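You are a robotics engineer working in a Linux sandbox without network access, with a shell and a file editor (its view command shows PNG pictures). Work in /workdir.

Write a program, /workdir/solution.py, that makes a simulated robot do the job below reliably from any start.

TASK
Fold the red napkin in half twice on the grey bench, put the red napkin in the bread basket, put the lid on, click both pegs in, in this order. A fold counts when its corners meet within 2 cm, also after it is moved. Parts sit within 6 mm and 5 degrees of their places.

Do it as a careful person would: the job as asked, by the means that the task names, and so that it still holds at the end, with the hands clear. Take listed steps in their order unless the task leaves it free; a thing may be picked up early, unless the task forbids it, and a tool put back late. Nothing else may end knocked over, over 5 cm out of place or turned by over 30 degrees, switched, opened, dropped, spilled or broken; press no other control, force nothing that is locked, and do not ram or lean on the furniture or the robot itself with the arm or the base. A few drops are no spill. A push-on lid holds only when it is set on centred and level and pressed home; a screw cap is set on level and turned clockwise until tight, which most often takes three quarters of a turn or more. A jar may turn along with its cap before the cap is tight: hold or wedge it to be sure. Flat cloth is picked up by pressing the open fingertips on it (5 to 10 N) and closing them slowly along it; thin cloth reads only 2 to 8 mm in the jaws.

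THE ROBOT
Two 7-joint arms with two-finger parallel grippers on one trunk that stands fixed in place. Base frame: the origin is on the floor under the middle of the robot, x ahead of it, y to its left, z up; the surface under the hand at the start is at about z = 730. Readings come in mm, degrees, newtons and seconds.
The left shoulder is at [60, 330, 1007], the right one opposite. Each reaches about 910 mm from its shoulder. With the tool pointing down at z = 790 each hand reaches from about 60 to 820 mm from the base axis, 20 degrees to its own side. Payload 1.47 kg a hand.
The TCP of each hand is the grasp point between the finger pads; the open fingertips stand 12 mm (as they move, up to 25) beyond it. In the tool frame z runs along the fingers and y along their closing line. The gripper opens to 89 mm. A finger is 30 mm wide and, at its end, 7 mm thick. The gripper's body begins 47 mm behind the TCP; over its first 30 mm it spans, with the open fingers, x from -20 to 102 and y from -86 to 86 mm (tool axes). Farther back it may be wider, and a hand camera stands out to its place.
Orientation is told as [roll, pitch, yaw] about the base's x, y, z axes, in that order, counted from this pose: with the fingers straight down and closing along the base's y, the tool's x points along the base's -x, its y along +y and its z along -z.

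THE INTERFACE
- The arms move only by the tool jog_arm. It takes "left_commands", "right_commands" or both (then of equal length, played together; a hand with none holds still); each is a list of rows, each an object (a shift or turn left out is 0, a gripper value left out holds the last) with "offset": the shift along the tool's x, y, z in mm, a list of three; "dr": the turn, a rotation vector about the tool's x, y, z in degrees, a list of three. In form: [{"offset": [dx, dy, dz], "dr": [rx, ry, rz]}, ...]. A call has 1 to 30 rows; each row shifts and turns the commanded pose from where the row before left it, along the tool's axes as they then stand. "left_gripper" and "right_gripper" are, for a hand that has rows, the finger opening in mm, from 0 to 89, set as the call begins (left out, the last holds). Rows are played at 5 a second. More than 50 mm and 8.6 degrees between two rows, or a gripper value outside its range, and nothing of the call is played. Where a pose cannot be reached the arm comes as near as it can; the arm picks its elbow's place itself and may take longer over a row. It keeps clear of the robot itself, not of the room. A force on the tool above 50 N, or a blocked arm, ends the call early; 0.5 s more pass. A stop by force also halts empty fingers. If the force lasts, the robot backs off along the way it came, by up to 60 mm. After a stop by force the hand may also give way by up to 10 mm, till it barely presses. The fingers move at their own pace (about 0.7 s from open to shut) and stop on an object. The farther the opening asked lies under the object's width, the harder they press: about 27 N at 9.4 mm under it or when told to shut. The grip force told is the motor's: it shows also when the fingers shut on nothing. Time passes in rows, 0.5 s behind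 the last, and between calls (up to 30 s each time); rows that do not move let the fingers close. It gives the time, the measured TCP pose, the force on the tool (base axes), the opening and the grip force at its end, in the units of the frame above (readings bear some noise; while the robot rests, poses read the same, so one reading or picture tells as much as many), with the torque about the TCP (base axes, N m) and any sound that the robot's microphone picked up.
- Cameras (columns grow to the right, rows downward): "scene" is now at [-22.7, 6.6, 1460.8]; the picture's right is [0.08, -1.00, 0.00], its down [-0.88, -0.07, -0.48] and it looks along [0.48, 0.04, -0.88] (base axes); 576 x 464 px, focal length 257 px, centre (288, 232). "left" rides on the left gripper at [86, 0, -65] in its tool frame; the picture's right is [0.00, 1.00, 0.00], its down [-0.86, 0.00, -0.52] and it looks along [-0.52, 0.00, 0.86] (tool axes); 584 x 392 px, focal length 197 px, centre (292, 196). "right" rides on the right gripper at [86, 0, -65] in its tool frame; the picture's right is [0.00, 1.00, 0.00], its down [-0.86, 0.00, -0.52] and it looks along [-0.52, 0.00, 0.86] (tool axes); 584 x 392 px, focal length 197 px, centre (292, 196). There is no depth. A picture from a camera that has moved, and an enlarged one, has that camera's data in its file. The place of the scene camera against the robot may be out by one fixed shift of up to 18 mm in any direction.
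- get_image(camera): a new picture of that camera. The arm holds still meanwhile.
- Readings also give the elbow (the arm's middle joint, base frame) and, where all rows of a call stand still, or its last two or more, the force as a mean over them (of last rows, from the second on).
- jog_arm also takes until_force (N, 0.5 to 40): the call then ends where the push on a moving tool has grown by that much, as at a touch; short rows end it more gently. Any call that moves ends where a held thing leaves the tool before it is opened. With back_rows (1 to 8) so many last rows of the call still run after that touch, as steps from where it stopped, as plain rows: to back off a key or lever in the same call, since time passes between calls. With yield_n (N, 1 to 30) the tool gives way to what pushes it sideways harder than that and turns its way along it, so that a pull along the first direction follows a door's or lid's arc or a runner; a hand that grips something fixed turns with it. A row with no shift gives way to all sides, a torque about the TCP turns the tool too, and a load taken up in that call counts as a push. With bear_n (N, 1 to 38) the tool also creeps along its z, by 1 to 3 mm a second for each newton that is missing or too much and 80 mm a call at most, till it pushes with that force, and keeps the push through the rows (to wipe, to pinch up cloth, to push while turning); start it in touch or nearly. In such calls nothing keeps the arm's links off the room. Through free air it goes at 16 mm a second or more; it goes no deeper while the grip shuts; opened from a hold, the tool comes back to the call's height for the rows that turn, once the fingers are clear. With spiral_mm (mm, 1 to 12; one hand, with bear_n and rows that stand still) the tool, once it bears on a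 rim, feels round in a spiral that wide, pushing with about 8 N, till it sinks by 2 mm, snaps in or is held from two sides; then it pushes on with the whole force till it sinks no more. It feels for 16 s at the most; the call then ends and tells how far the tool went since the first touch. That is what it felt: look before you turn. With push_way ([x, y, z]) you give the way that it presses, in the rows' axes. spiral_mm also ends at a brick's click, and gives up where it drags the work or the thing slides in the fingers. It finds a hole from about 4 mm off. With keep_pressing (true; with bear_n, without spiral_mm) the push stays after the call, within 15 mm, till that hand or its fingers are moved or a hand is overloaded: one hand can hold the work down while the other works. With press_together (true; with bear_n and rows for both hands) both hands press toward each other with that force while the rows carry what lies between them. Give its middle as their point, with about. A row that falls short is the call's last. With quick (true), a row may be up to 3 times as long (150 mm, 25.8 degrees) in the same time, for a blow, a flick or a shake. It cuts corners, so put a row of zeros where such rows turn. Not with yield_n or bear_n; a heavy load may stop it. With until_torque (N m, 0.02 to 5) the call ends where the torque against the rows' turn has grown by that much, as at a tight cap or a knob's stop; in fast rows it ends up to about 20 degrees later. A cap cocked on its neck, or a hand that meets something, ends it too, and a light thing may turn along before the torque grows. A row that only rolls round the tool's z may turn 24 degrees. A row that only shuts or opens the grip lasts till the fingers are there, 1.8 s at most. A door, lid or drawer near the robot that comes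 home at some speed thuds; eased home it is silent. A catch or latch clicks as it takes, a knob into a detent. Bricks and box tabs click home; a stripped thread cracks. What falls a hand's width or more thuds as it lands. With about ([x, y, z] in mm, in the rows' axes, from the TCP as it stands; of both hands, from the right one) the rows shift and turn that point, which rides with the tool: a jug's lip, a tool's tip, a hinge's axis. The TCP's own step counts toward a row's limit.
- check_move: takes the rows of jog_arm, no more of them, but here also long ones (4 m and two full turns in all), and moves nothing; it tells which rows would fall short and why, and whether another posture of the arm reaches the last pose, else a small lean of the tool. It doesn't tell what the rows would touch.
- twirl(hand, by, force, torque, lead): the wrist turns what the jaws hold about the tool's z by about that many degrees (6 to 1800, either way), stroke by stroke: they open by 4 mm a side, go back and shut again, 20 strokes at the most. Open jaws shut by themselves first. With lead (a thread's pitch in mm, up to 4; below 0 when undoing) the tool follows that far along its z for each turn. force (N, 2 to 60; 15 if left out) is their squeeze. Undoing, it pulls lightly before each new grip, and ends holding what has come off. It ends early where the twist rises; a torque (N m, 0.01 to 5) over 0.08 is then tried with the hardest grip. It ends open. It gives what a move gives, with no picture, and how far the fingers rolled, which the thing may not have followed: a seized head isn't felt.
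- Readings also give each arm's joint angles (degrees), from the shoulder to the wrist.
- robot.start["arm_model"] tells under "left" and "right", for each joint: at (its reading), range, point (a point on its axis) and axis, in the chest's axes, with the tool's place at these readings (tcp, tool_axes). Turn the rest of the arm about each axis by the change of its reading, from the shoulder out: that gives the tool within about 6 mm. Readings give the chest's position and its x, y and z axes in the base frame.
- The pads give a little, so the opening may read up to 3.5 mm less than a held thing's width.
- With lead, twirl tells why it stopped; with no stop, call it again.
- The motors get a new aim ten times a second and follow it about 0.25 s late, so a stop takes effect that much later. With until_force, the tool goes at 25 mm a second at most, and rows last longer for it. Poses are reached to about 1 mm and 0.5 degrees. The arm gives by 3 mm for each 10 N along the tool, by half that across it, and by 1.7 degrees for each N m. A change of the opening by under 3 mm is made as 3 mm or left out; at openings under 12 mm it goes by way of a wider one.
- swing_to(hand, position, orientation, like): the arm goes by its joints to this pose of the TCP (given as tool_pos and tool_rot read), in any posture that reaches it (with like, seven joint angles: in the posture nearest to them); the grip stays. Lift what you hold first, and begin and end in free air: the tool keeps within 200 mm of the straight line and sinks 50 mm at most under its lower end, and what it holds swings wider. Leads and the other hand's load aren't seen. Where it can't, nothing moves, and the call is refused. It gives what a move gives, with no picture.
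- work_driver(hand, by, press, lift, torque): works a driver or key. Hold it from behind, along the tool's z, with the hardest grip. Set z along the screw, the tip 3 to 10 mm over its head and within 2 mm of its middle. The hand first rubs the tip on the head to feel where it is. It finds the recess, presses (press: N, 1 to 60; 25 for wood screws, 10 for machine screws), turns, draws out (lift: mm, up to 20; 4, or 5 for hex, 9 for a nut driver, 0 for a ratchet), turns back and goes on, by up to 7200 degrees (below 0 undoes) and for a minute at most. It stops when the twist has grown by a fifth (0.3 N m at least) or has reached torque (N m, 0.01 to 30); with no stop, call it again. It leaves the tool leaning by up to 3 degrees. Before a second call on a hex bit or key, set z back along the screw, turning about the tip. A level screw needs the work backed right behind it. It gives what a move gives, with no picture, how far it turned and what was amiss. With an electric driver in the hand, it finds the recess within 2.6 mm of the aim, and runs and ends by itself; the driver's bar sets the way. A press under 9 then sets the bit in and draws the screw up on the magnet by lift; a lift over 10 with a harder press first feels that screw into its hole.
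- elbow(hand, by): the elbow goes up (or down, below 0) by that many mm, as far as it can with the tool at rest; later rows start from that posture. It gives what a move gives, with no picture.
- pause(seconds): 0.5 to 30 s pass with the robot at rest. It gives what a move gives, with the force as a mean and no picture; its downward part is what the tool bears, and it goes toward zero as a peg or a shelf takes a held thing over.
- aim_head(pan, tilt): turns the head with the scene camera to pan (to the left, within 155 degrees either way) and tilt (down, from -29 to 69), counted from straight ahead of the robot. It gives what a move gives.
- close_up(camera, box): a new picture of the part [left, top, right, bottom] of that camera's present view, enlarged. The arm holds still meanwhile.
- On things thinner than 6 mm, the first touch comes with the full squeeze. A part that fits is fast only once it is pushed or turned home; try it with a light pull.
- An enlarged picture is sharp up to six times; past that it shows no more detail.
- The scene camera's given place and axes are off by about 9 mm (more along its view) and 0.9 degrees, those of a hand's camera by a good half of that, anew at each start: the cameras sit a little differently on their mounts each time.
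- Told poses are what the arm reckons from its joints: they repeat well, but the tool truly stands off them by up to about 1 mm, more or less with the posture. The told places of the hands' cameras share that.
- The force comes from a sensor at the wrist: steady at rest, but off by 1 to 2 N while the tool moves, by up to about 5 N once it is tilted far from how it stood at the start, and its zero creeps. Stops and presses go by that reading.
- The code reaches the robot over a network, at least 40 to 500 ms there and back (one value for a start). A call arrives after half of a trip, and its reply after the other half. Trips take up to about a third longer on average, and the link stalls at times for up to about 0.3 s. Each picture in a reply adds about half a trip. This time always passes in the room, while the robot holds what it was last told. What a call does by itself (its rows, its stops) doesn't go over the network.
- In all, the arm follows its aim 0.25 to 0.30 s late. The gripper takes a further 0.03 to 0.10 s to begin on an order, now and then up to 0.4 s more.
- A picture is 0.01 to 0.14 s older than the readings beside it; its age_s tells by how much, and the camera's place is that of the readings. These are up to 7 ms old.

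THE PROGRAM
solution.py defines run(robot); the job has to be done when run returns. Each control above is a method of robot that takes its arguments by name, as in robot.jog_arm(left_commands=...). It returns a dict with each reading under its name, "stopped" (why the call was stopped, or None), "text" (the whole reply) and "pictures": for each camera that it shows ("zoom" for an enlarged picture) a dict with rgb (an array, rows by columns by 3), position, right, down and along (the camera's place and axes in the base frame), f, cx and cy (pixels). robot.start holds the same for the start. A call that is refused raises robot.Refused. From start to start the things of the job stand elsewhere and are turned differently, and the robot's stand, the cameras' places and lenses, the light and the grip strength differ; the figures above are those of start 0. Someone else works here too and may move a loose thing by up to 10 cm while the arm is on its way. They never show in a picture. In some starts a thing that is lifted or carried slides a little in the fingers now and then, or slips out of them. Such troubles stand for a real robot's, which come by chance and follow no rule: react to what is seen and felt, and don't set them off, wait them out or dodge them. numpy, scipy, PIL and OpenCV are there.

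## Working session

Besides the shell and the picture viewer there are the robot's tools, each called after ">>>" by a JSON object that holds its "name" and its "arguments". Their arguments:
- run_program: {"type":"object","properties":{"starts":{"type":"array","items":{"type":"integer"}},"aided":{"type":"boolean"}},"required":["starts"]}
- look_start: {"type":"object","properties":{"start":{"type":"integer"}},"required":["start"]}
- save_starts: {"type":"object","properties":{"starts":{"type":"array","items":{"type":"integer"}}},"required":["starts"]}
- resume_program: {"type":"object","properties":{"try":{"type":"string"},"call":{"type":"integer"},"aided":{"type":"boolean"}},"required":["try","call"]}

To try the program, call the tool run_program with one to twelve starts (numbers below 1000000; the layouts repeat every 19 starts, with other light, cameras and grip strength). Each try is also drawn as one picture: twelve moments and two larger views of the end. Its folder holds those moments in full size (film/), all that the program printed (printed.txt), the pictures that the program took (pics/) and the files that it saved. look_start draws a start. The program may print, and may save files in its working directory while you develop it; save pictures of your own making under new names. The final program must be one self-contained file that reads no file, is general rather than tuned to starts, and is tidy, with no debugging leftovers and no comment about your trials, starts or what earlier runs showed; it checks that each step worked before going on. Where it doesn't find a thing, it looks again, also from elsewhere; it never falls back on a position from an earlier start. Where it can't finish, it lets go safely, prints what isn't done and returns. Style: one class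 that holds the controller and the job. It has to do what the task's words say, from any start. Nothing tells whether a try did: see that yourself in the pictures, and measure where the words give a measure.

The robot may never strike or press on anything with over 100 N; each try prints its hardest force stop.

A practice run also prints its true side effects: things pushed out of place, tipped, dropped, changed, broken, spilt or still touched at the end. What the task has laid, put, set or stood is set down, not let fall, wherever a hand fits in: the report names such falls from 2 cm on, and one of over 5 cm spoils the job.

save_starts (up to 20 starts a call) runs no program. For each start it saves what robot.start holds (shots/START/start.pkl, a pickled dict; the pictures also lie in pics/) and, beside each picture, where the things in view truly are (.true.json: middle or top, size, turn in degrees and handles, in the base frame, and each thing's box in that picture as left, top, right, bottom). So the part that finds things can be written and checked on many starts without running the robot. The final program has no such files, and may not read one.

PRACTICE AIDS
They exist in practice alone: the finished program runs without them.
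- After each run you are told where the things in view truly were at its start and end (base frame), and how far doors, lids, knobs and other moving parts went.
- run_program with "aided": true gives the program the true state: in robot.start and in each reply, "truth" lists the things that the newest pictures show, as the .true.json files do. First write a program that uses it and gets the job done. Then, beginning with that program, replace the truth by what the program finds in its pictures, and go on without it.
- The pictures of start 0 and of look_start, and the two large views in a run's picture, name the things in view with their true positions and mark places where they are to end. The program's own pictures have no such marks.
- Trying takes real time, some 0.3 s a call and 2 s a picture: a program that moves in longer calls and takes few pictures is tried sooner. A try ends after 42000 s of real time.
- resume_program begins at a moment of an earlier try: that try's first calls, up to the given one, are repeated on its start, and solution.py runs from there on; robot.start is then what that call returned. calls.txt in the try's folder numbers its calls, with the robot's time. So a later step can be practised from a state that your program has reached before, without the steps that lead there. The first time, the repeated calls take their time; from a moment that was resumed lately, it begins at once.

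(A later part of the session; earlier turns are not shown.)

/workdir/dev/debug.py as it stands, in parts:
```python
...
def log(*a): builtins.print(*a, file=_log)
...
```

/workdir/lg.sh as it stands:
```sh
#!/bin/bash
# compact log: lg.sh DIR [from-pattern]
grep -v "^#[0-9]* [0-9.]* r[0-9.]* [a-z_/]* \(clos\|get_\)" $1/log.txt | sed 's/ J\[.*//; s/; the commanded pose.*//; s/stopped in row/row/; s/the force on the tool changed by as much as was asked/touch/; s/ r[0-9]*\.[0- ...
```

```bash
cd /workdir; cat > dev/tips2.py <<'E'
import sys,glob,cv2,numpy as np,re
kind,cols,s=sys.argv[1],int(sys.argv[2]),float(sys.argv[3]); ims=[]
for r in sys.argv[4:]:
    for d in sorted(glob.glob('/workdir/runs/'+r+'*')):
        tags=[]
        for l in open(d+'/log.txt'):
            if l.startswith('RES === ridge'): tags+=['open','ridge']
            if l.startswith('RES === scoop'): tags+=['scoop']
        for t,f in zip(tags,sorted(glob.glob(d+'/tip_*.png'))):
            if t in kind:
                im=cv2.imread(f); cv2.putText(im,d.split('start')[-1],(500,40),0,1.2,(0,255,255),3); ims.append(cv2.resize(im,(int(584*s),int(392*s)),interpolation=cv2.INTER_AREA))
ims+=[np.zeros_like(ims[0])]*(-len(ims)%cols)
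cv2.imwrite('/workdir/view/m.png',np.vstack([np.hstack(ims[k:k+cols]) for k in range(0,len(ims),cols)]))
E
python3 dev/tips2.py scoop 4 .8 112; for s in 41 47 51 44 50; do echo == $s; ./lg.sh runs/112_start$s 200 | grep -B8 -A6 "=== scoop" | cut -c1-190; done
```

```text
== 41
#121 285.5 advance_napkin/locate/look/travel right=7 r [ 457.8 -377.1 1047.1] y90 l[ -0. -13.] F[0.0, 0.1, 0.3] o32.0/0
#123 289.6 put_napkin/scoop/press/travel right=15 rightG=50.0 r [545.1 -85.6 753.2] y-176 l[-0. 2.] F[-0.4, 0.4, 0.6] o50.2/0
#124 291.2 advance_napkin/put_napkin/scoop/press right=4 until_force=12 r [544.3 -87.4 730.8] y-176 l[-0. 2.] F[-0.5, 0.5, 0.4] o50.2/0
#125 292.2 put_napkin/scoop/press/hold right=2 bear_n=12 r [545. -86.8 727.9] y-176 l[-0. 2.] F[-6.0, -2.7, 13.5][-0.29, 0.12, -0.03] o51.2/3
#126 293.3 advance_napkin/put_napkin/scoop/slide right=2 rightG=38.0 bear_n=12 r [547. -84.3 729.7] y-176 l[0. 3.] F[-3.0, -6.5, 13.9][-0.41, 0.11, 0.07] o38.0/4
#127 294.5 advance_napkin/put_napkin/scoop/slide right=3 rightG=26.0 bear_n=12 r [545.3 -73.1 730.8] y-176 l[0. 4.] F[0.1, -4.6, 11.2][-0.25, -0.08, 0.05] o24.4/3
#128 296.0 advance_napkin/put_napkin/scoop/slide right=4 rightG=0.0 bear_n=12 r [543.5 -63.7 730.8] y-176 l[-0. 5.] F[0.4, -3.2, 11.3][-0.08, -0.13, -0.01] o7.6/10
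#129 297.0 advance_napkin/put_napkin/scoop right=2 r [538.9 -62.4 735.5] y-176 l[-1. 5.] F[-0.6, 0.2, 0.7] o5.6/5
RES === scoop 5.6
#131 303.9 advance_napkin/put_napkin right=30 r [ 425. -473.2 772.5] y134 l[-5. -5.] F[-0.8, 0.0, 0.2] o5.3/4
#132 305.1 advance_napkin/put_napkin right=3 r [ 410.9 -488.2 741.5] y134 l[-7. -7.] F[-1.4, -0.1, 1.7] o5.6/5
#133 306.4 advance_napkin/put_napkin/let_go/hold right=1 rightG=40.0 r [ 410.8 -487.8 741.3] y134 l[-7. -7.] F[-0.8, -0.1, 0.6] o39.6/0
#134 308.0 advance_napkin/put_napkin/let_go right=5 r [ 410.4 -487.5 831.1] y134 l[-7. -7.] F[-0.4, 0.3, 0.3] o39.6/0
#135 310.9 advance_napkin/view_napkin/travel right=11 left=11 l [ 400.3 440.2 1009.5] y-90 F[0.1, 0.2, 0.1] o32.0/0 r [ 460.4 -377.1 1102.8] y90 l[ -0. -13.] F[0.0, 0.1, 0.0] o39.6/0
RES f2 call 136 t 311 sides 54 22 12 32 diag 43 30 open 0.27 top 29.0
== 47
#273 677.4 advance_napkin/locate/look/travel right=11 r [ 379.8 -144.7 1045.7] y90 l[ 0. -13.] F[0.0, -0.2, 0.1] o32.8/0 > stops so far: 1, the hardest at 50 N
#275 682.0 put_napkin/scoop/press/travel right=15 rightG=50.0 r [543.5 79.8 752.3] y-176 l[-0. 2.] F[0.0, -0.1, 0.2] o49.9/0 > stops so far: 1, the hardest at 50 N
#276 683.6 advance_napkin/put_napkin/scoop/press right=4 until_force=12 r [545.5 80.9 731.2] y-176 l[0. 2.] F[0.4, -0.3, 0.1] o49.9/0 > stops so far: 1, the hardest at 50 N
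#277 684.8 put_napkin/scoop/press/hold right=2 bear_n=12 r [546. 81.5 728.7] y-176 l[0. 2.] F[-2.1, -2.8, 11.0][-0.14, 0.23, -0.01] o50.7/2 > stops so far: 1, the hardest at 50 N
#278 685.9 advance_napkin/put_napkin/scoop/slide right=2 rightG=38.0 bear_n=12 r [546.7 84.4 729.9] y-176 l[0. 3.] F[-0.5, -5.4, 12.6][-0.18, 0.19, 0.08] o38.6/4 > stops so far: 1, the harde
#279 687.1 advance_napkin/put_napkin/scoop/slide right=2 rightG=26.0 bear_n=12 r [544.9 93.9 731.1] y-176 l[-0. 4.] F[0.9, -3.6, 11.0][-0.14, 0.01, 0.03] o24.2/1 > stops so far: 1, the harde
#280 688.7 advance_napkin/put_napkin/scoop/slide right=4 rightG=0.0 bear_n=12 r [542.6 103.2 731.2] y-176 l[-0. 5.] F[0.4, -4.4, 12.2][0.09, 0.1, 0.04] o7.0/11 > stops so far: 1, the hardest
#281 689.8 advance_napkin/put_napkin/scoop right=2 r [538.4 102.8 734.5] y-176 l[-1. 5.] F[0.9, -0.2, 1.1] o5.9/8 > stops so far: 1, the hardest at 50 N
RES === scoop 5.9
#283 697.0 advance_napkin/put_napkin right=30 r [ 372. -253.7 773. ] y171 l[-1. -7.] F[0.3, -0.2, 0.4] o4.7/28 > stops so far: 1, the hardest at 50 N
#284 698.3 advance_napkin/put_napkin right=3 r [ 370.4 -273.2 743.4] y172 l[ -1. -10.] F[0.3, 0.7, 2.5] o4.7/28 > stops so far: 1, the hardest at 50 N
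#285 699.6 advance_napkin/put_napkin/let_go/hold right=1 rightG=40.0 r [ 369.1 -273.6 742. ] y172 l[ -1. -10.] F[0.2, 0.0, 0.7] o40.2/0 > stops so far: 1, the hardest at 50 N
#286 701.4 advance_napkin/put_napkin/let_go right=5 r [ 369.8 -273.6 832.3] y172 l[ -1. -10.] F[0.2, -0.4, -0.5] o40.2/0 > stops so far: 1, the hardest at 50 N
#287 705.2 advance_napkin/view_napkin/travel right=15 left=15 l [ 399.8 440.5 1009.8] y-90 F[-0.1, 0.5, 0.1] o32.8/0 r [ 381.1 -144.6 1102.7] y90 l[ -0. -13.] F[0.2, -0.1, 0.0] o40.2/0 > sto
RES f2 call 288 t 705 sides 13 47 44 2 diag 45 11 open 0.27 top 33.0
== 51
#214 510.5 advance_napkin/locate/look/travel right=10 r [ 408.9 -198.7 1047.4] y90 l[ 0. -13.] F[-0.4, 0.3, -0.2] o32.6/0
#216 514.9 put_napkin/scoop/press/travel right=15 rightG=50.0 r [550.3 -19.2 753.1] y-177 l[0. 2.] F[-0.1, 0.6, -0.3] o50.0/0
#217 516.5 advance_napkin/put_napkin/scoop/press right=4 until_force=12 r [548.1 -17.9 729.8] y-176 l[-0. 2.] F[-0.4, 0.1, -0.6] o50.0/0
#218 517.7 put_napkin/scoop/press/hold right=2 bear_n=12 r [548.9 -16.6 728.7] y-176 l[-0. 2.] F[-6.5, -2.8, 13.5][-0.33, -0.01, -0.12] o51.3/3
#219 518.8 advance_napkin/put_napkin/scoop/slide right=2 rightG=38.0 bear_n=12 r [549.8 -12.1 730.5] y-176 l[-0. 3.] F[-3.9, -4.1, 12.9][-0.28, 0.04, 0.03] o36.7/3
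#220 520.0 advance_napkin/put_napkin/scoop/slide right=2 rightG=26.0 bear_n=12 r [550.7 -7.1 731.4] y-176 l[-0. 4.] F[0.2, -4.5, 11.6][-0.35, 0.01, 0.05] o25.2/3
#221 521.9 advance_napkin/put_napkin/scoop/slide right=6 rightG=0.0 bear_n=12 r [548. 6.3 731.6] y-176 l[0. 4.] F[-0.5, -3.9, 12.0][-0.02, -0.04, -0.02] o5.4/20
#222 523.1 advance_napkin/put_napkin/scoop right=2 r [543. 7.3 734.9] y-176 l[-1. 4.] F[-0.3, 0.3, -0.2] o4.8/18
RES === scoop 4.8
#224 530.1 advance_napkin/put_napkin right=30 r [ 410.3 -308.9 772.8] y-176 l[ 0. -7.] F[-0.6, 0.5, -0.5] o4.8/18
#225 531.5 advance_napkin/put_napkin right=3 r [ 411.8 -328.6 741.4] y-176 l[ 0. -10.] F[-0.4, 0.1, 0.1] o4.8/18
#226 532.6 advance_napkin/put_napkin/let_go/hold right=1 rightG=40.0 r [ 411.7 -328.5 741.4] y-176 l[ 0. -10.] F[-0.3, 0.5, -0.4] o40.1/0
#227 534.5 advance_napkin/put_napkin/let_go right=5 r [ 411.6 -328.7 831.6] y-177 l[ 0. -10.] F[-0.5, 0.4, -0.5] o40.1/0
#228 538.5 advance_napkin/view_napkin/travel right=16 left=16 l [ 399.8 439.8 1009.8] y-90 F[0.0, -0.8, -0.2] o32.6/0 r [ 408. -198.3 1102.3] y90 l[ 0. -13.] F[-0.5, 0.4, -0.3] o40.1/0
RES f2 call 229 t 538 sides 41 3 9 50 diag 44 10 open 0.28 top 27.0
== 44
#115 275.5 advance_napkin/locate/look/travel right=10 r [ 446.2 -214.7 1047.6] y90 l[ 0. -13.] F[0.1, 0.1, -0.3] o32.7/0
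#117 280.3 put_napkin/scoop/press/travel right=16 rightG=50.0 r [542.7 9.1 751.2] y-175 l[-0. 2.] F[-1.0, 0.2, -0.2] o50.0/0
#118 281.8 advance_napkin/put_napkin/scoop/press right=4 until_force=12 r [543.6 9.4 730.6] y-175 l[-0. 2.] F[-0.7, 0.3, -0.1] o50.0/0
#119 282.9 put_napkin/scoop/press/hold right=2 bear_n=12 r [544.5 10.9 728.8] y-175 l[-0. 2.] F[-5.2, -2.2, 13.5][-0.32, 0.06, -0.08] o51.3/3
#120 284.1 advance_napkin/put_napkin/scoop/slide right=2 rightG=38.0 bear_n=12 r [546.4 13. 730.5] y-175 l[-0. 3.] F[-2.7, -5.3, 13.8][-0.36, -0.02, 0.0] o37.5/3
#121 285.2 advance_napkin/put_napkin/scoop/slide right=2 rightG=26.0 bear_n=12 r [545.1 20.2 731.7] y-175 l[-0. 4.] F[1.4, -5.5, 11.9][-0.35, -0.03, 0.08] o25.1/3
#122 287.2 advance_napkin/put_napkin/scoop/slide right=6 rightG=0.0 bear_n=12 r [539.6 35.2 731.6] y-174 l[-0. 5.] F[1.0, -2.9, 11.0][-0.06, -0.09, -0.02] o7.3/8
#123 288.4 advance_napkin/put_napkin/scoop right=2 r [535.1 36.4 735.3] y-174 l[-1. 5.] F[-0.8, 0.4, -0.3] o6.5/6
RES === scoop 6.5
#125 295.5 advance_napkin/put_napkin right=30 r [ 417.7 -315.8 772.8] y143 l[-4. -5.] F[-0.1, 0.5, -0.3] o6.5/6
#126 297.1 advance_napkin/put_napkin right=3 r [ 406. -331.8 740.2] y143 l[-6. -8.] F[0.0, -0.2, 0.6] o6.5/6
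#127 298.4 advance_napkin/put_napkin/let_go/hold right=1 rightG=40.0 r [ 405.9 -331.8 740.5] y143 l[-6. -8.] F[-0.2, -0.3, 0.7] o40.5/0
#128 300.1 advance_napkin/put_napkin/let_go right=5 r [ 406.2 -331.6 830.9] y143 l[-6. -8.] F[-0.2, 0.3, 0.1] o40.5/0
#129 303.1 advance_napkin/view_napkin/travel right=11 left=11 l [ 399.5 440.4 1011. ] y-90 F[-0.7, 0.1, 0.0] o32.4/0 r [ 447. -215.5 1103.1] y90 l[ 0. -13.] F[-0.2, 0.6, 0.3] o40.5/0
RES f2 call 130 t 303 sides 3 7 6 11 diag 7 8 open 0.26 top 34.0
== 50
#132 352.6 advance_napkin/locate/look/travel right=10 r [ 551.3 -228.5 1047.3] y90 l[ 0. -13.] F[0.5, -0.1, 0.2] o32.9/0
#134 357.8 put_napkin/scoop/press/travel right=15 rightG=50.0 r [570.9 -13.5 752.1] y-175 l[-0. 2.] F[-0.1, -0.3, -0.6] o49.6/0
#135 359.7 advance_napkin/put_napkin/scoop/press right=4 until_force=12 r [571.5 -13.3 732. ] y-175 l[-0. 2.] F[-0.3, 0.0, 0.0] o49.9/0
#136 361.1 put_napkin/scoop/press/hold right=2 bear_n=12 r [572.1 -12.6 728.9] y-175 l[-0. 2.] F[-3.4, -2.8, 11.2][-0.2, 0.13, -0.01] o50.8/3
#137 362.6 advance_napkin/put_napkin/scoop/slide right=2 rightG=38.0 bear_n=12 r [573.4 -9. 730.3] y-176 l[-0. 3.] F[-2.3, -5.2, 14.4][-0.25, 0.06, 0.06] o39.1/3
#138 364.0 advance_napkin/put_napkin/scoop/slide right=2 rightG=26.0 bear_n=12 r [570.9 -0.7 731.4] y-175 l[0. 4.] F[1.4, -3.3, 11.1][-0.12, 0.04, 0.07] o23.2/2
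#139 366.0 advance_napkin/put_napkin/scoop/slide right=5 rightG=0.0 bear_n=12 r [568.7 8.8 731.3] y-176 l[-0. 5.] F[0.2, -4.3, 12.0][0.03, 0.0, 0.01] o4.7/28
#140 367.4 advance_napkin/put_napkin/scoop right=2 r [564.3 9.5 735.6] y-175 l[-1. 4.] F[0.3, -0.2, 0.2] o4.7/28
RES === scoop 4.7
#142 375.2 advance_napkin/put_napkin right=30 r [ 584.2 -324.6 770.3] y-135 l[ 5. -5.] F[0.2, 0.3, -0.3] o4.7/28
#143 376.8 advance_napkin/put_napkin right=3 r [ 597.8 -339.2 739.4] y-135 l[ 7. -7.] F[0.5, 0.0, 1.3] o4.7/28
#144 378.4 advance_napkin/put_napkin/let_go/hold right=1 rightG=40.0 r [ 597.8 -338.7 739.5] y-135 l[ 7. -7.] F[0.4, -1.0, 2.0] o39.7/0
#145 380.3 advance_napkin/put_napkin/let_go right=4 r [ 597.4 -338.6 828.4] y-135 l[ 7. -7.] F[0.0, -0.3, -0.2] o39.7/0
#146 385.5 advance_napkin/view_napkin/travel right=21 left=21 l [ 399.1 439.6 1009.8] y-90 F[0.0, -0.5, -0.6] o32.9/0 r [ 550.4 -228.2 1103.3] y90 l[ 0. -13.] F[0.3, 0.0, 0.0] o39.7/0
RES f2 call 147 t 386 sides 6 5 8 10 diag 5 13 open 0.25 top 33.0
```

View /workdir/view/m.png

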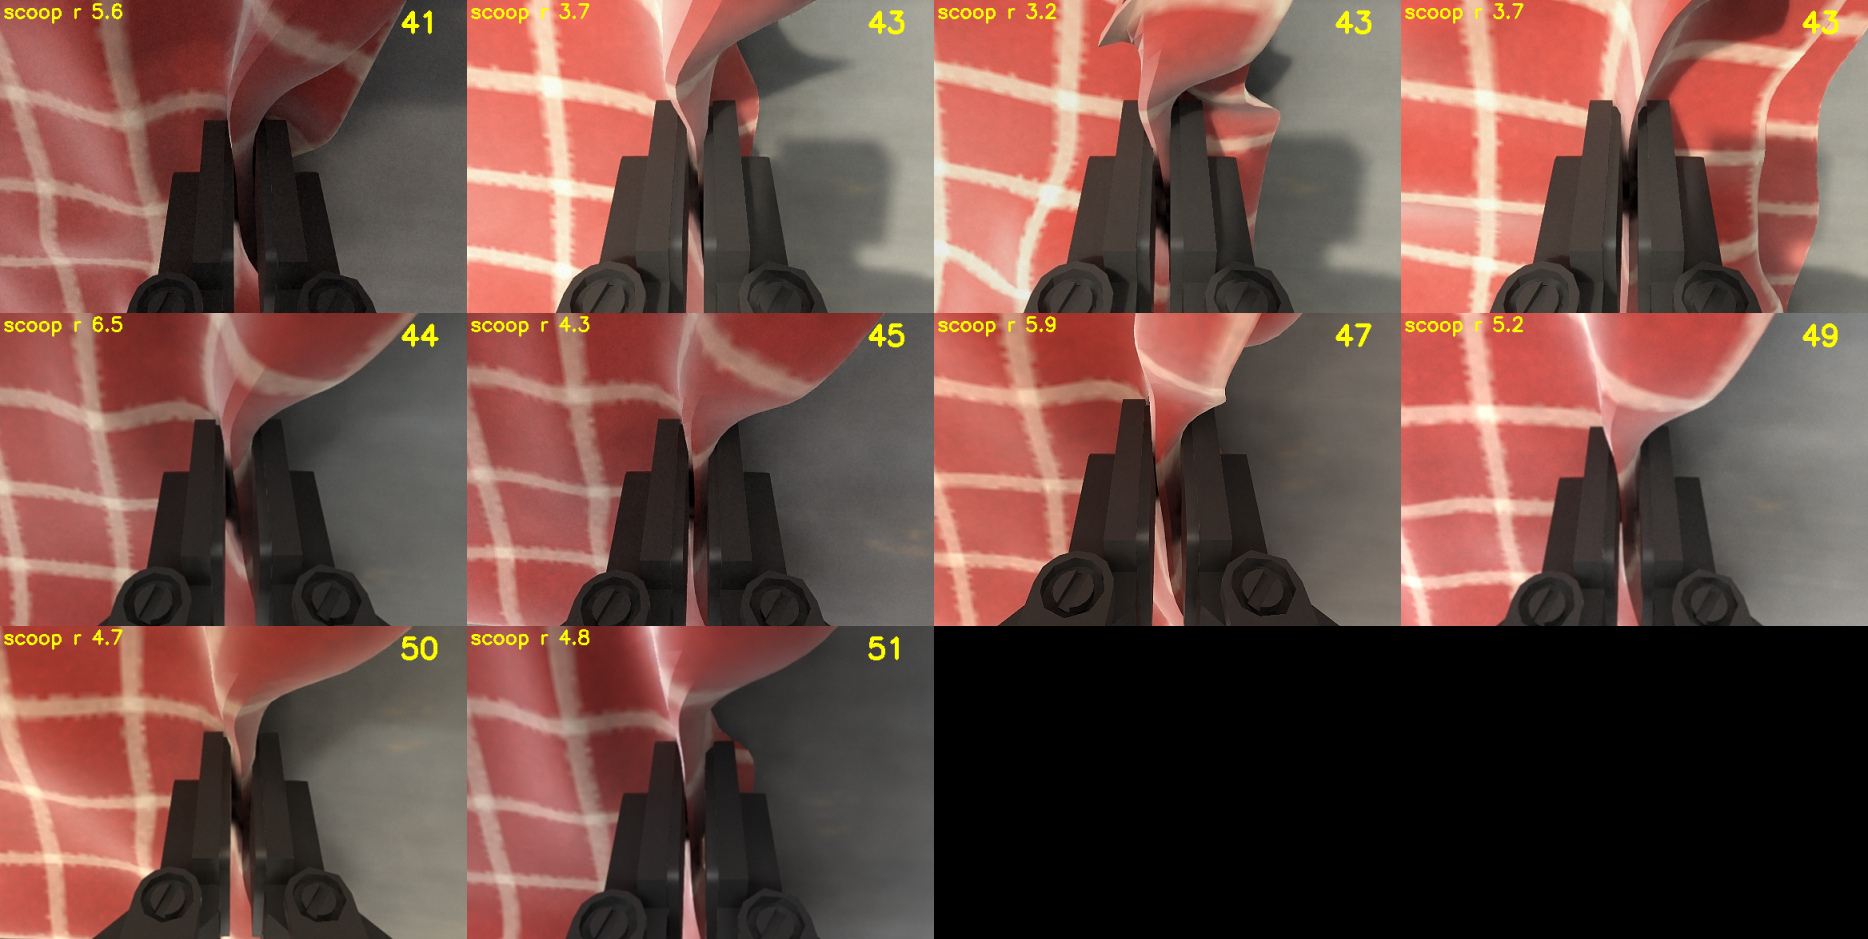

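```bash
cd /workdir; ls; wc -l src/*.py; cat build.sh; cat dev/ed.py; cat res.sh lg.sh
```

```text
build.sh
dev
lay.py
lg.sh
mont.py
pics
res.sh
runs
shots
show.sh
sl.sh
solution.py
src
src_v1
src_v2
src_v3
src_v4
src_v5
start0
view
  219 src/a_geometry.py
   79 src/a_hand.py
  135 src/b_things.py
  203 src/c_cloth.py
  331 src/d_control.py
  262 src/e_rigid.py
  396 src/f_cloth.py
  131 src/g_job.py
 1756 total
#!/bin/sh
cd /workdir; cat src/*.py dev/debug.py "$@" > solution.py; python3 -c "import ast;ast.parse(open('solution.py').read())"
def sub(path, old, new, count=1):
    s = open(path).read(); assert s.count(old) >= 1, (path, old[:60]); open(path, 'w').write(s.replace(old, new, count))
def cut(path, start, end, new):
    s = open(path).read(); i = s.index(start); j = s.index(end, i) if end else len(s); open(path, 'w').write(s[:i] + new + s[j:])
G, H, B, C, D, E, F, J = ['/workdir/src/' + n + '.py' for n in 'a_geometry a_hand b_things c_cloth d_control e_rigid f_cloth g_job'.split()]
#!/bin/bash
# res.sh RUN : one line a start
for d in runs/$1*; do echo -n "${d##*start}: "; grep "RES\|Error" $d/log.txt | grep -v "holds\|RES op\|cleared\|zone\|log(\|hanging\|RES half\|RES quarter\|RES stowed\|RES f[123]\|RES curl" | sed 's/RES //; s/call [0-9]* t [0-9]* sides.*open//; s/ top \([0-9]*\).0//; s/stopped in //; s/PRINT Trying again: /!/; s/=== //; s/call [0-9]* t [0-9]*//' | cut -c1-50 | tr -s ' ' | uniq | tr '\n' '|'; echo; done
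#!/bin/bash
# compact log: lg.sh DIR [from-pattern]
grep -v "^#[0-9]* [0-9.]* r[0-9.]* [a-z_/]* \(clos\|get_\)" $1/log.txt | sed 's/ J\[.*//; s/; the commanded pose.*//; s/stopped in row/row/; s/the force on the tool changed by as much as was asked/touch/; s/ r[0-9]*\.[0-9] / /; s/main\///; s/jog_ //; s/l\[ *-\?0\. *-\?0\.\] //' | tr -s ' ' | awk '/^ /{printf "%s", $0; next}{printf "\n%s", $0}' | cut -c1-${2:-230}
```

```bash
cd /workdir; cat src/a_geometry.py src/a_hand.py src/b_things.py
```

```text
"""Fold the napkin twice, lay it in the bread basket, put the lid on and click both pegs in."""
from types import SimpleNamespace

import cv2
import numpy as np
from scipy import ndimage, spatial
from scipy.optimize import least_squares
from scipy.spatial.transform import Rotation

# The robot (mm). Hand poses are those of the tip of the closed fingers.
HANDS = ('left', 'right')
SIDE = {'left': 1, 'right': -1}
SHOULDER = {'left': np.array([60., 330, 1007]), 'right': np.array([60., -330, 1007])}
TIP = 25.
ARM_REACH, ARM_SPAN, WRIST_BACK, WRIST_ASIDE = 634., 405., 272., 76.
TOOL_DOWN = np.diag([-1., 1, -1])
CAMERA_PLACE = np.array([86.4, 0, -89.7])
CAMERA_AXES = np.array([[0, -.8562, -.5166], [1, 0, 0], [0, -.5166, .8562]])
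CAMERA_TILT = 31.1
PAD_HALF, PAD_SHORT = 15., 13.
BEND = .45
FREE_ROWS = 0.15
UP = np.array([0., 0, 1])

# The bench and the things on it (mm).
BENCH_Z, BENCH_DEPTH, BENCH_HALF = 730., 600., 640.
SILL_OUT, SILL_LOW = 32., 905.
HOLE_OUT, BASKET_HOLE, LID_HOLE, BASKET_INNER = 145., 4.5, 6.7, 110.
BLOCK_TOP, TAB_TOP, KNOB_MIDDLE, RACK_TOP = 34., 5., 44., 25.
PEG_RADIUS, PEG_LENGTH, PEG_TOP = 10.5, 46., 66.5
KNOB_GRIP, PIN_GRIP, HEAD_GRIP = 34., 19., 14.
NAPKIN, CHECK, STRIPE = 340., 34., 6.
FIRST_FOLD, RIDGE, DRAW, SCOOP, STACK = 60., 47., 50., 44., 2.3


# ---------------------------------------------------------------- geometry

def vec(*parts):
    return np.array(parts, float)


def norm(v):
    return float(np.linalg.norm(v))


def unit(v):
    return np.asarray(v, float) / max(norm(v), 1e-9)


def at(p, height=0.):
    """The point that lies so high over the bench at p."""
    return vec(p[0], p[1], BENCH_Z + height)


def heading(degrees):
    return vec(np.cos(np.radians(degrees)), np.sin(np.radians(degrees)), 0)


def bearing(v):
    return float(np.degrees(np.arctan2(v[1], v[0])))


def across(v):
    return vec(-v[1], v[0], 0)


def wrap(degrees, period=360.):
    return (degrees + period / 2) % period - period / 2


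def spin(degrees):
    """The matrix of a rotation vector given in degrees."""
    return Rotation.from_rotvec(np.radians(degrees)).as_matrix()


def tool_axes(yaw, lean=(0, 0, 0)):
    """Tool axes for a yaw and a lean; the lean is the way, in degrees, that the fingers point."""
    return spin(-across(lean)) @ spin(UP * yaw) @ TOOL_DOWN


def yaw_and_lean(axes):
    z = axes[:, 2]
    lean = unit(vec(z[0], z[1], 0)) * np.degrees(np.arccos(np.clip(-z[2], -1, 1)))
    return bearing(-(spin(across(lean)) @ axes)[:, 0]), lean


def tip_rise(opening):
    """How far the fingertips draw back as the jaws open."""
    return 55 * (1 - np.sqrt(1 - (max(opening / 2 - 8.5, 0) / 55) ** 2))


# ---------------------------------------------------------------- pictures

def make_view(picture, mount=None):
    """A picture with its camera, corrected by the mount error (shift and turn, camera axes)."""
    axes = np.column_stack([picture[k] for k in ('right', 'down', 'along')]).astype(float)
    place = np.array(picture['position'], float)
    if mount is not None:
        place, axes = place + axes @ mount[:3], axes @ spin(mount[3:])
    return SimpleNamespace(rgb=np.asarray(picture['rgb']), place=place, axes=axes, f=picture['f'],
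                           centre=vec(picture['cx'], picture['cy']))


def project(view, points):
    d = (np.asarray(points, float) - view.place) @ view.axes
    return view.centre + view.f * d[..., :2] / np.maximum(d[..., 2:], 1e-6)


def lift_to(view, point, height):
    """Where the sight line through a point meets the level so high over the bench."""
    ray = np.asarray(point, float) - view.place
    return view.place + ray * (BENCH_Z + height - view.place[2]) / ray[..., 2:]


def meeting_point(views, points):
    """Where the sight lines of some views, each through its point, come nearest to each other."""
    rays = [unit(point - view.place) for view, point in zip(views, points)]
    planes = [np.eye(3) - np.outer(ray, ray) for ray in rays]
    return np.linalg.solve(sum(planes), sum(plane @ view.place for plane, view in zip(planes, views)))


def make_grid(centre, half, step):
    """A map of the bench: rows run along x, columns along y."""
    half = np.broadcast_to(half, 2)
    x, y = (centre[k] + np.arange(-half[k], half[k] + step / 2, step) for k in (0, 1))
    return SimpleNamespace(origin=vec(x[0], y[0]), step=step, shape=(len(x), len(y)),
                           xy=np.stack(np.meshgrid(x, y, indexing='ij'), -1))


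def cells(grid, points):
    """Row and column of points on a map."""
    return (np.asarray(points, float)[..., :2] - grid.origin) / grid.step


def sample(grid, image, points, order=1):
    return ndimage.map_coordinates(image, np.moveaxis(cells(grid, points), -1, 0), order=order, mode='nearest')


def top_view(view, grid, height=0.):
    """The picture laid on a level, and the part of that map that it shows clear of the fingers."""
    z = np.broadcast_to(BENCH_Z + np.asarray(height, float), grid.shape)
    uv = project(view, np.dstack([grid.xy, z]))
    rows, columns = view.rgb.shape[:2]
    seen = ((uv[..., 0] > 1) & (uv[..., 0] < columns - 1) & (uv[..., 1] > 1)
            & (uv[..., 1] < min(rows - 1, view.centre[1] + FREE_ROWS * view.f)))
    uv = np.clip(uv - .5, -9, 9999).astype(np.float32)
    return cv2.remap(view.rgb, uv[..., 0], uv[..., 1], cv2.INTER_LINEAR).astype(np.float32), seen


def disc(radius):
    size = 2 * max(int(round(radius)), 1) + 1
    return cv2.getStructuringElement(cv2.MORPH_ELLIPSE, (size, size))


def morph(mask, operation, radius):
    return cv2.morphologyEx(mask.astype(np.uint8), operation, disc(radius)) > 0


def blobs(mask):
    """The connected parts of a mask, largest first."""
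    labels, count = ndimage.label(mask)
    sizes = np.bincount(labels.ravel())[1:]
    return [labels == k + 1 for k in np.argsort(-sizes)[:min(count, 25)]]


def pad_edges(opening):
    """The far edge and the end of each finger pad, with a point on the pad (camera axes)."""
    edges = []
    for y in (-opening / 2, opening / 2):
        middle = (0, y, -PAD_SHORT - 20)
        edges.append([(-PAD_HALF, y, -PAD_SHORT - 5), (-PAD_HALF, y, -PAD_SHORT - 36), middle])
        edges.append([(4 - PAD_HALF, y, -PAD_SHORT), (PAD_HALF - 4, y, -PAD_SHORT), middle])
    return (np.array(edges) - CAMERA_PLACE) @ CAMERA_AXES


def trace_edge(grey, start, end, inside):
    """Points of the straight outline of a dark pad that runs near the line from start to end."""
    normal = across(unit(end - start))[:2]
    normal *= -np.sign(normal @ (inside - start))
    along, offsets = np.linspace(0, 1, 41), np.arange(-60, 60.1, .5)
    points = start + along[:, None, None] * (end - start) + offsets[None, :, None] * normal
    profile = ndimage.map_coordinates(grey, [points[..., 1] - .5, points[..., 0] - .5], order=1, mode='nearest')
    slope = np.gradient(profile, axis=1)
    plain = np.roll(ndimage.maximum_filter1d(abs(slope), 24, axis=1), 22, axis=1) < 1.5
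    votes = np.clip(slope / (profile + 12), 0, .03) * plain
    best, track = -1, None
    for slant in range(-20, 21):
        shifts = np.round((along - .5) * slant).astype(int)
        score = ndimage.gaussian_filter(np.mean([np.roll(v, -s) for v, s in zip(votes, shifts)], 0), 1.)[16:-16]
        if score.max() > best:
            best, track = score.max(), 16 + score.argmax() + shifts
    found = []
    for row, guess in enumerate(track):
        k = guess - 4 + slope[row, guess - 4:guess + 5].argmax()
        before, peak, after = slope[row, k - 1:k + 2]
        if peak > max(.5, before, after):
            found.append(points[row, k] + normal * .25 * (before - after) / (before - 2 * peak + after))
    return np.reshape(found, (-1, 2))


def fit_mount(view, opening):
    """The error of a hand camera's mount from the open fingers in its picture, and the fit's miss in pixels."""
    def pixels(points, mount):
        d = (points - mount[:3]) @ spin(mount[3:])
        return view.centre + view.f * d[..., :2] / d[..., 2:]

    def misses(mount):
        lines = pixels(edges, mount)
        parts = [(found - a) @ across(unit(b - a))[:2] for (a, b, _), found in zip(lines, traced)]
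        return np.concatenate(parts + [mount[:3] * .07, mount[3:] * .7])

    edges = pad_edges(opening)
    grey = ndimage.gaussian_filter(view.rgb.mean(2), 1.)
    mount = np.zeros(6)
    for _ in range(3):
        traced = [trace_edge(grey, *line) for line in pixels(edges, mount)]
        traced = [found if len(found) >= 20 else found[:0] for found in traced]
        mount = least_squares(misses, mount, loss='soft_l1', f_scale=.3).x
    return mount, float(np.percentile(abs(misses(mount)[:-6]), 70)) if all(map(len, traced)) else np.inf


# ---------------------------------------------------------------- the hand's shape and reach

def make_pose(tip, yaw, lean=(0, 0, 0)):
    return SimpleNamespace(tip=vec(*tip), yaw=float(yaw), lean=vec(*lean), axes=tool_axes(yaw, lean))


def shifted(pose, shift):
    return make_pose(pose.tip + shift, pose.yaw, pose.lean)


def between(a, b, share):
    return make_pose(a.tip + share * (b.tip - a.tip), a.yaw + share * (b.yaw - a.yaw), a.lean + share * (b.lean - a.lean))


def outward(hand, point):
    return unit(at(point) - at(SHOULDER[hand]))


def hand_for(point):
    return 'left' if point[1] > -70 else 'right'


def wrist_yaw(hand, point, yaw):
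    """The same yaw, counted the way that the wrist can roll to it, and its distance from mid range."""
    middle = bearing(outward(hand, point)) + 180
    return middle + wrap(yaw - middle), abs(wrap(yaw - middle))


def overreach(hand, pose):
    """How far beyond the arm's reach a pose lies (below 0: within)."""
    z, arm = pose.axes[:, 2], pose.tip - SHOULDER[hand]
    return norm(arm - WRIST_BACK * z - WRIST_ASIDE * unit(arm - z * (arm @ z))) - ARM_REACH


def cramp(hand, pose):
    """By how much a pose lies too near to the shoulder (below 0: not)."""
    return -overreach(hand, pose) - ARM_SPAN


def lean_apart(gap):
    """By how many degrees two hands lean away from each other when their tips are so near."""
    return float(np.clip(.25 * (185 - gap), 0, 20))


def fingertips(pose, opening):
    """The corners of both fingertips."""
    corners = [(x, side * y, -tip_rise(opening)) for x in (-PAD_HALF, PAD_HALF) for side in (-1, 1)
               for y in (opening / 2, opening / 2 + 7)]
    return pose.tip + np.array(corners) @ pose.axes.T


def skimming(pose, opening, gap):
    """The pose raised till its lowest fingertip is so far over the level of its tip."""
    return shifted(pose, UP * (gap + pose.tip[2] - fingertips(pose, opening)[:, 2].min()))


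def hull(pose, opening):
    """Points on the outside of a hand; the first eight are the fingertips."""
    links = [(x, side * (52 + .39 * opening) * share, z) for x in (-12, 12) for side in (-1, 1)
             for z, share in ((-45, .66), (-70, 1))]
    palm = [(x, y, z) for x in (-24, 34) for y in (-50, 50) for z in range(-72, -180, -25)]
    camera = [(x, y, z) for x, z in ((85, -88), (111, -110), (98, -126)) for y in (-16, 16)]
    box = [(-56, y, z) for y in (-19, 19) for z in (-105, -126, -147)]
    wrist = [(*((56 if z == -190 else 40) * heading(a)[:2]), z) for a in range(0, 360, 45) for z in range(-190, -330, -22)]
    return np.vstack([fingertips(pose, opening), pose.tip + np.array(links + palm + camera + box + wrist) @ pose.axes.T])


def box_distance(points, centre, yaw, half, rounding=0.):
    """The distance of points from a box that lies on the bench (below 0: inside)."""
    d = (np.asarray(points, float)[..., :2] - centre[:2]) @ np.column_stack([heading(yaw), heading(yaw + 90)])[:2]
    q = abs(d) - vec(*half) + rounding
    return np.linalg.norm(np.maximum(q, 0), axis=-1) + np.minimum(q.max(-1), 0) - rounding


def weave_distance(points, thing):
    return np.minimum(box_distance(points, thing.centre, thing.yaw, (thing.half, thing.half), 35),
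                      box_distance(points, thing.centre, thing.yaw, (HOLE_OUT + 14, 17)))


# ---------------------------------------------------------------- finding the rigid things

def colours(image, seen):
    """Masks of the job's materials on a map, judged against the grey of the bench."""
    smooth = cv2.GaussianBlur(image, (0, 0), .8)
    pixels = smooth[seen] if seen.any() else smooth.reshape(-1, 3)
    grey = pixels[(np.ptp(pixels, axis=1) < .25 * pixels.max(1)) & (pixels.max(1) > 35)]
    tint = np.median(grey / grey.mean(1, keepdims=True), 0) if len(grey) > 200 else np.ones(3)
    r, g, b = np.moveaxis(smooth / tint, -1, 0)
    strength, hue = (r - b) / (r + g + b + 15), (g - b) / np.maximum(r - b, 1)
    return SimpleNamespace(
        strength=strength, hue=hue, red=r, redness=(r - g) / (r + g + 10),
        napkin=seen & (strength > .09) & (hue < .16),
        peg=seen & (strength > .2) & (hue > .17) & (hue < .33),
        wood=seen & (strength > .09) & (hue > .29) & (hue < .49),
        straw=seen & (strength > .055) & (hue >= .49))


def find_wall(views):
    """The x at which the bench ends at the brighter wall."""
    grid = make_grid((880, 0), (240, 560), 2.)
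    rises = []
    for view in views:
        image, seen = top_view(view, grid)
        light = np.log(image.mean(2) + 10)
        light[~seen] = np.nan
        rise = light[3:] - light[:-3]
        rises.append(np.where(np.isfinite(rise).sum(1) > 60, np.nanmedian(np.c_[rise, np.zeros(len(rise))], 1), 0))
    rise = np.mean(rises, 0)
    if rise.max() < .08:
        return None
    first = int(np.argmax(rise > min(.6 * rise.max(), .15)))
    return float(grid.origin[0] + grid.step * (first + rise[first:first + 4].argmax() + 1.5))


def find_weave(view, grid):
    """Middle and turn (by quarters) of the big woven squares that a picture shows."""
    image, seen = top_view(view, grid, 35.)
    straw = ndimage.gaussian_filter(colours(image, seen).straw.astype(float), 5 / grid.step) > .3
    found = []
    for blob in blobs(morph(ndimage.binary_fill_holes(straw), cv2.MORPH_OPEN, 30 / grid.step)):
        if blob.sum() * grid.step ** 2 > 170 ** 2:
            middle, sides, turn = cv2.minAreaRect(grid.xy[blob].astype(np.float32))
            found.append(SimpleNamespace(centre=at(middle), yaw=turn, whole=min(sides) > 225))
    return found


def find_holes(view, near, height, radius, reach):
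    """Round holes in wood within reach of a point, at a known height, as (score, point), best first."""
    grid = make_grid(near, reach, .7)
    image, seen = top_view(view, grid, height)
    look = colours(image, seen)
    wood = morph(look.wood, cv2.MORPH_OPEN, 2).astype(np.float32)
    span = np.arange(-int((radius + 6) / grid.step), int((radius + 6) / grid.step) + 1) * grid.step
    distance = np.hypot(*np.meshgrid(span, span))

    def ring(values, inner, outer):
        weight = np.clip(np.minimum(distance - inner, outer - distance) / grid.step + .5, 0, 1)
        return cv2.filter2D(values.astype(np.float32), -1, (weight / weight.sum()).astype(np.float32))

    red = np.log(look.red + 8)
    step = ring(red, radius, radius + 1.8) - ring(red, radius - 1.8, radius)
    score = ndimage.gaussian_filter(step, .7) * (ring(wood, radius + 1.5, radius + 5) > .55)
    peaks = np.argwhere((score == ndimage.maximum_filter(score, 21)) & (score > .1))
    found = []
    for i, j in peaks:
        patch = np.maximum(score[max(i - 2, 0):i + 3, max(j - 2, 0):j + 3] - .75 * score[i, j], 0)
        middle = vec(max(i - 2, 0), max(j - 2, 0)) + ndimage.center_of_mass(patch)
        found.append((float(score[i, j]), at(grid.origin + middle * grid.step, height)))
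    return sorted(found, key=lambda hole: -hole[0])


def find_hole_pair(view, near, height, radius):
    """Middle and turn of the two peg holes of the lid or the basket."""
    holes = find_holes(view, near, height, radius, HOLE_OUT + 60)[:8]
    pairs = [(min(s, t), p, q) for k, (s, p) in enumerate(holes) for t, q in holes[:k]
             if abs(norm(p - q) - 2 * HOLE_OUT) < 4.5 and norm((p + q)[:2] / 2 - near[:2]) < 70]
    if not pairs:
        return None
    _, p, q = max(pairs, key=lambda pair: pair[0])
    return SimpleNamespace(centre=at((p + q) / 2), yaw=bearing(p - q), holes=[p, q])


def find_knob(view, near, reach):
    """The middle of the lid's knob, if it shows within reach of a point."""
    grid = make_grid(near, reach + 110, 1.5)
    look = colours(*top_view(view, grid, KNOB_MIDDLE))
    weave = ndimage.gaussian_filter(look.straw.astype(float), 5 / grid.step) > .3
    inner = ndimage.distance_transform_edt(ndimage.binary_fill_holes(weave)) * grid.step > 60
    knobs = blobs(morph(look.wood & inner & (np.linalg.norm(grid.xy - near[:2], axis=-1) < reach), cv2.MORPH_OPEN, 7 / grid.step))
    return at(grid.xy[knobs[0]].mean(0), KNOB_MIDDLE) if knobs else None


def find_racks(view, grid, weaves):
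    """Middle and turn of whatever, beside the lid and the basket, looks like the pale wooden peg rack."""
    look = colours(*top_view(view, grid, RACK_TOP))
    straw = ndimage.binary_fill_holes(look.straw & (look.strength > .08))
    for weave in weaves:
        straw &= weave_distance(grid.xy, weave) > 3
    racks = []
    for blob in blobs(morph(straw, cv2.MORPH_OPEN, 8 / grid.step)):
        middle, (length, width), turn = cv2.minAreaRect(grid.xy[blob].astype(np.float32))
        if 75 < max(length, width) < 125 and 20 < min(length, width) < 55:
            racks.append(SimpleNamespace(centre=at(middle), yaw=turn + 90 * (width > length)))
    return racks


def find_napkin(view, grid):
    """Points of the napkin, wherever it lies."""
    red = morph(colours(*top_view(view, grid, 10.)).napkin, cv2.MORPH_CLOSE, 6 / grid.step)
    parts = blobs(morph(red, cv2.MORPH_OPEN, 5 / grid.step))
    return grid.xy[parts[0]][::5] if parts else np.zeros((0, 2))


def find_pegs(view, grid):
    """The lying pegs on a map: middle, way from head to pin, and whether all of the peg shows."""
    look = colours(*top_view(view, grid, PEG_RADIUS))
    rim = (look.strength > .13) & (look.hue > .15) & (look.hue < .36)
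    pegs = []
    for head in blobs(morph(look.peg, cv2.MORPH_OPEN, 4 / grid.step)):
        if not 130 < head.sum() * grid.step ** 2 < 1300:
            continue
        middle = grid.xy[head].mean(0)
        labels, _ = ndimage.label(head | (rim & (np.linalg.norm(grid.xy - middle, axis=-1) < 40)))
        points = grid.xy[labels == labels[head][0]]
        way = np.linalg.eigh(np.cov(points.T))[1][:, 1]
        along = (points - points.mean(0)) @ way
        way, along = (way, along) if np.mean(along ** 3) > 0 else (-way, -along)
        low, high = np.percentile(along, [.5, 99.8])
        whole = abs(high - low - PEG_LENGTH) < 7
        centre = points.mean(0) + way * (low + high) / 2 if whole else middle
        pegs.append(SimpleNamespace(centre=at(centre, PEG_RADIUS), way=vec(*way, 0), whole=whole))
    return pegs
```

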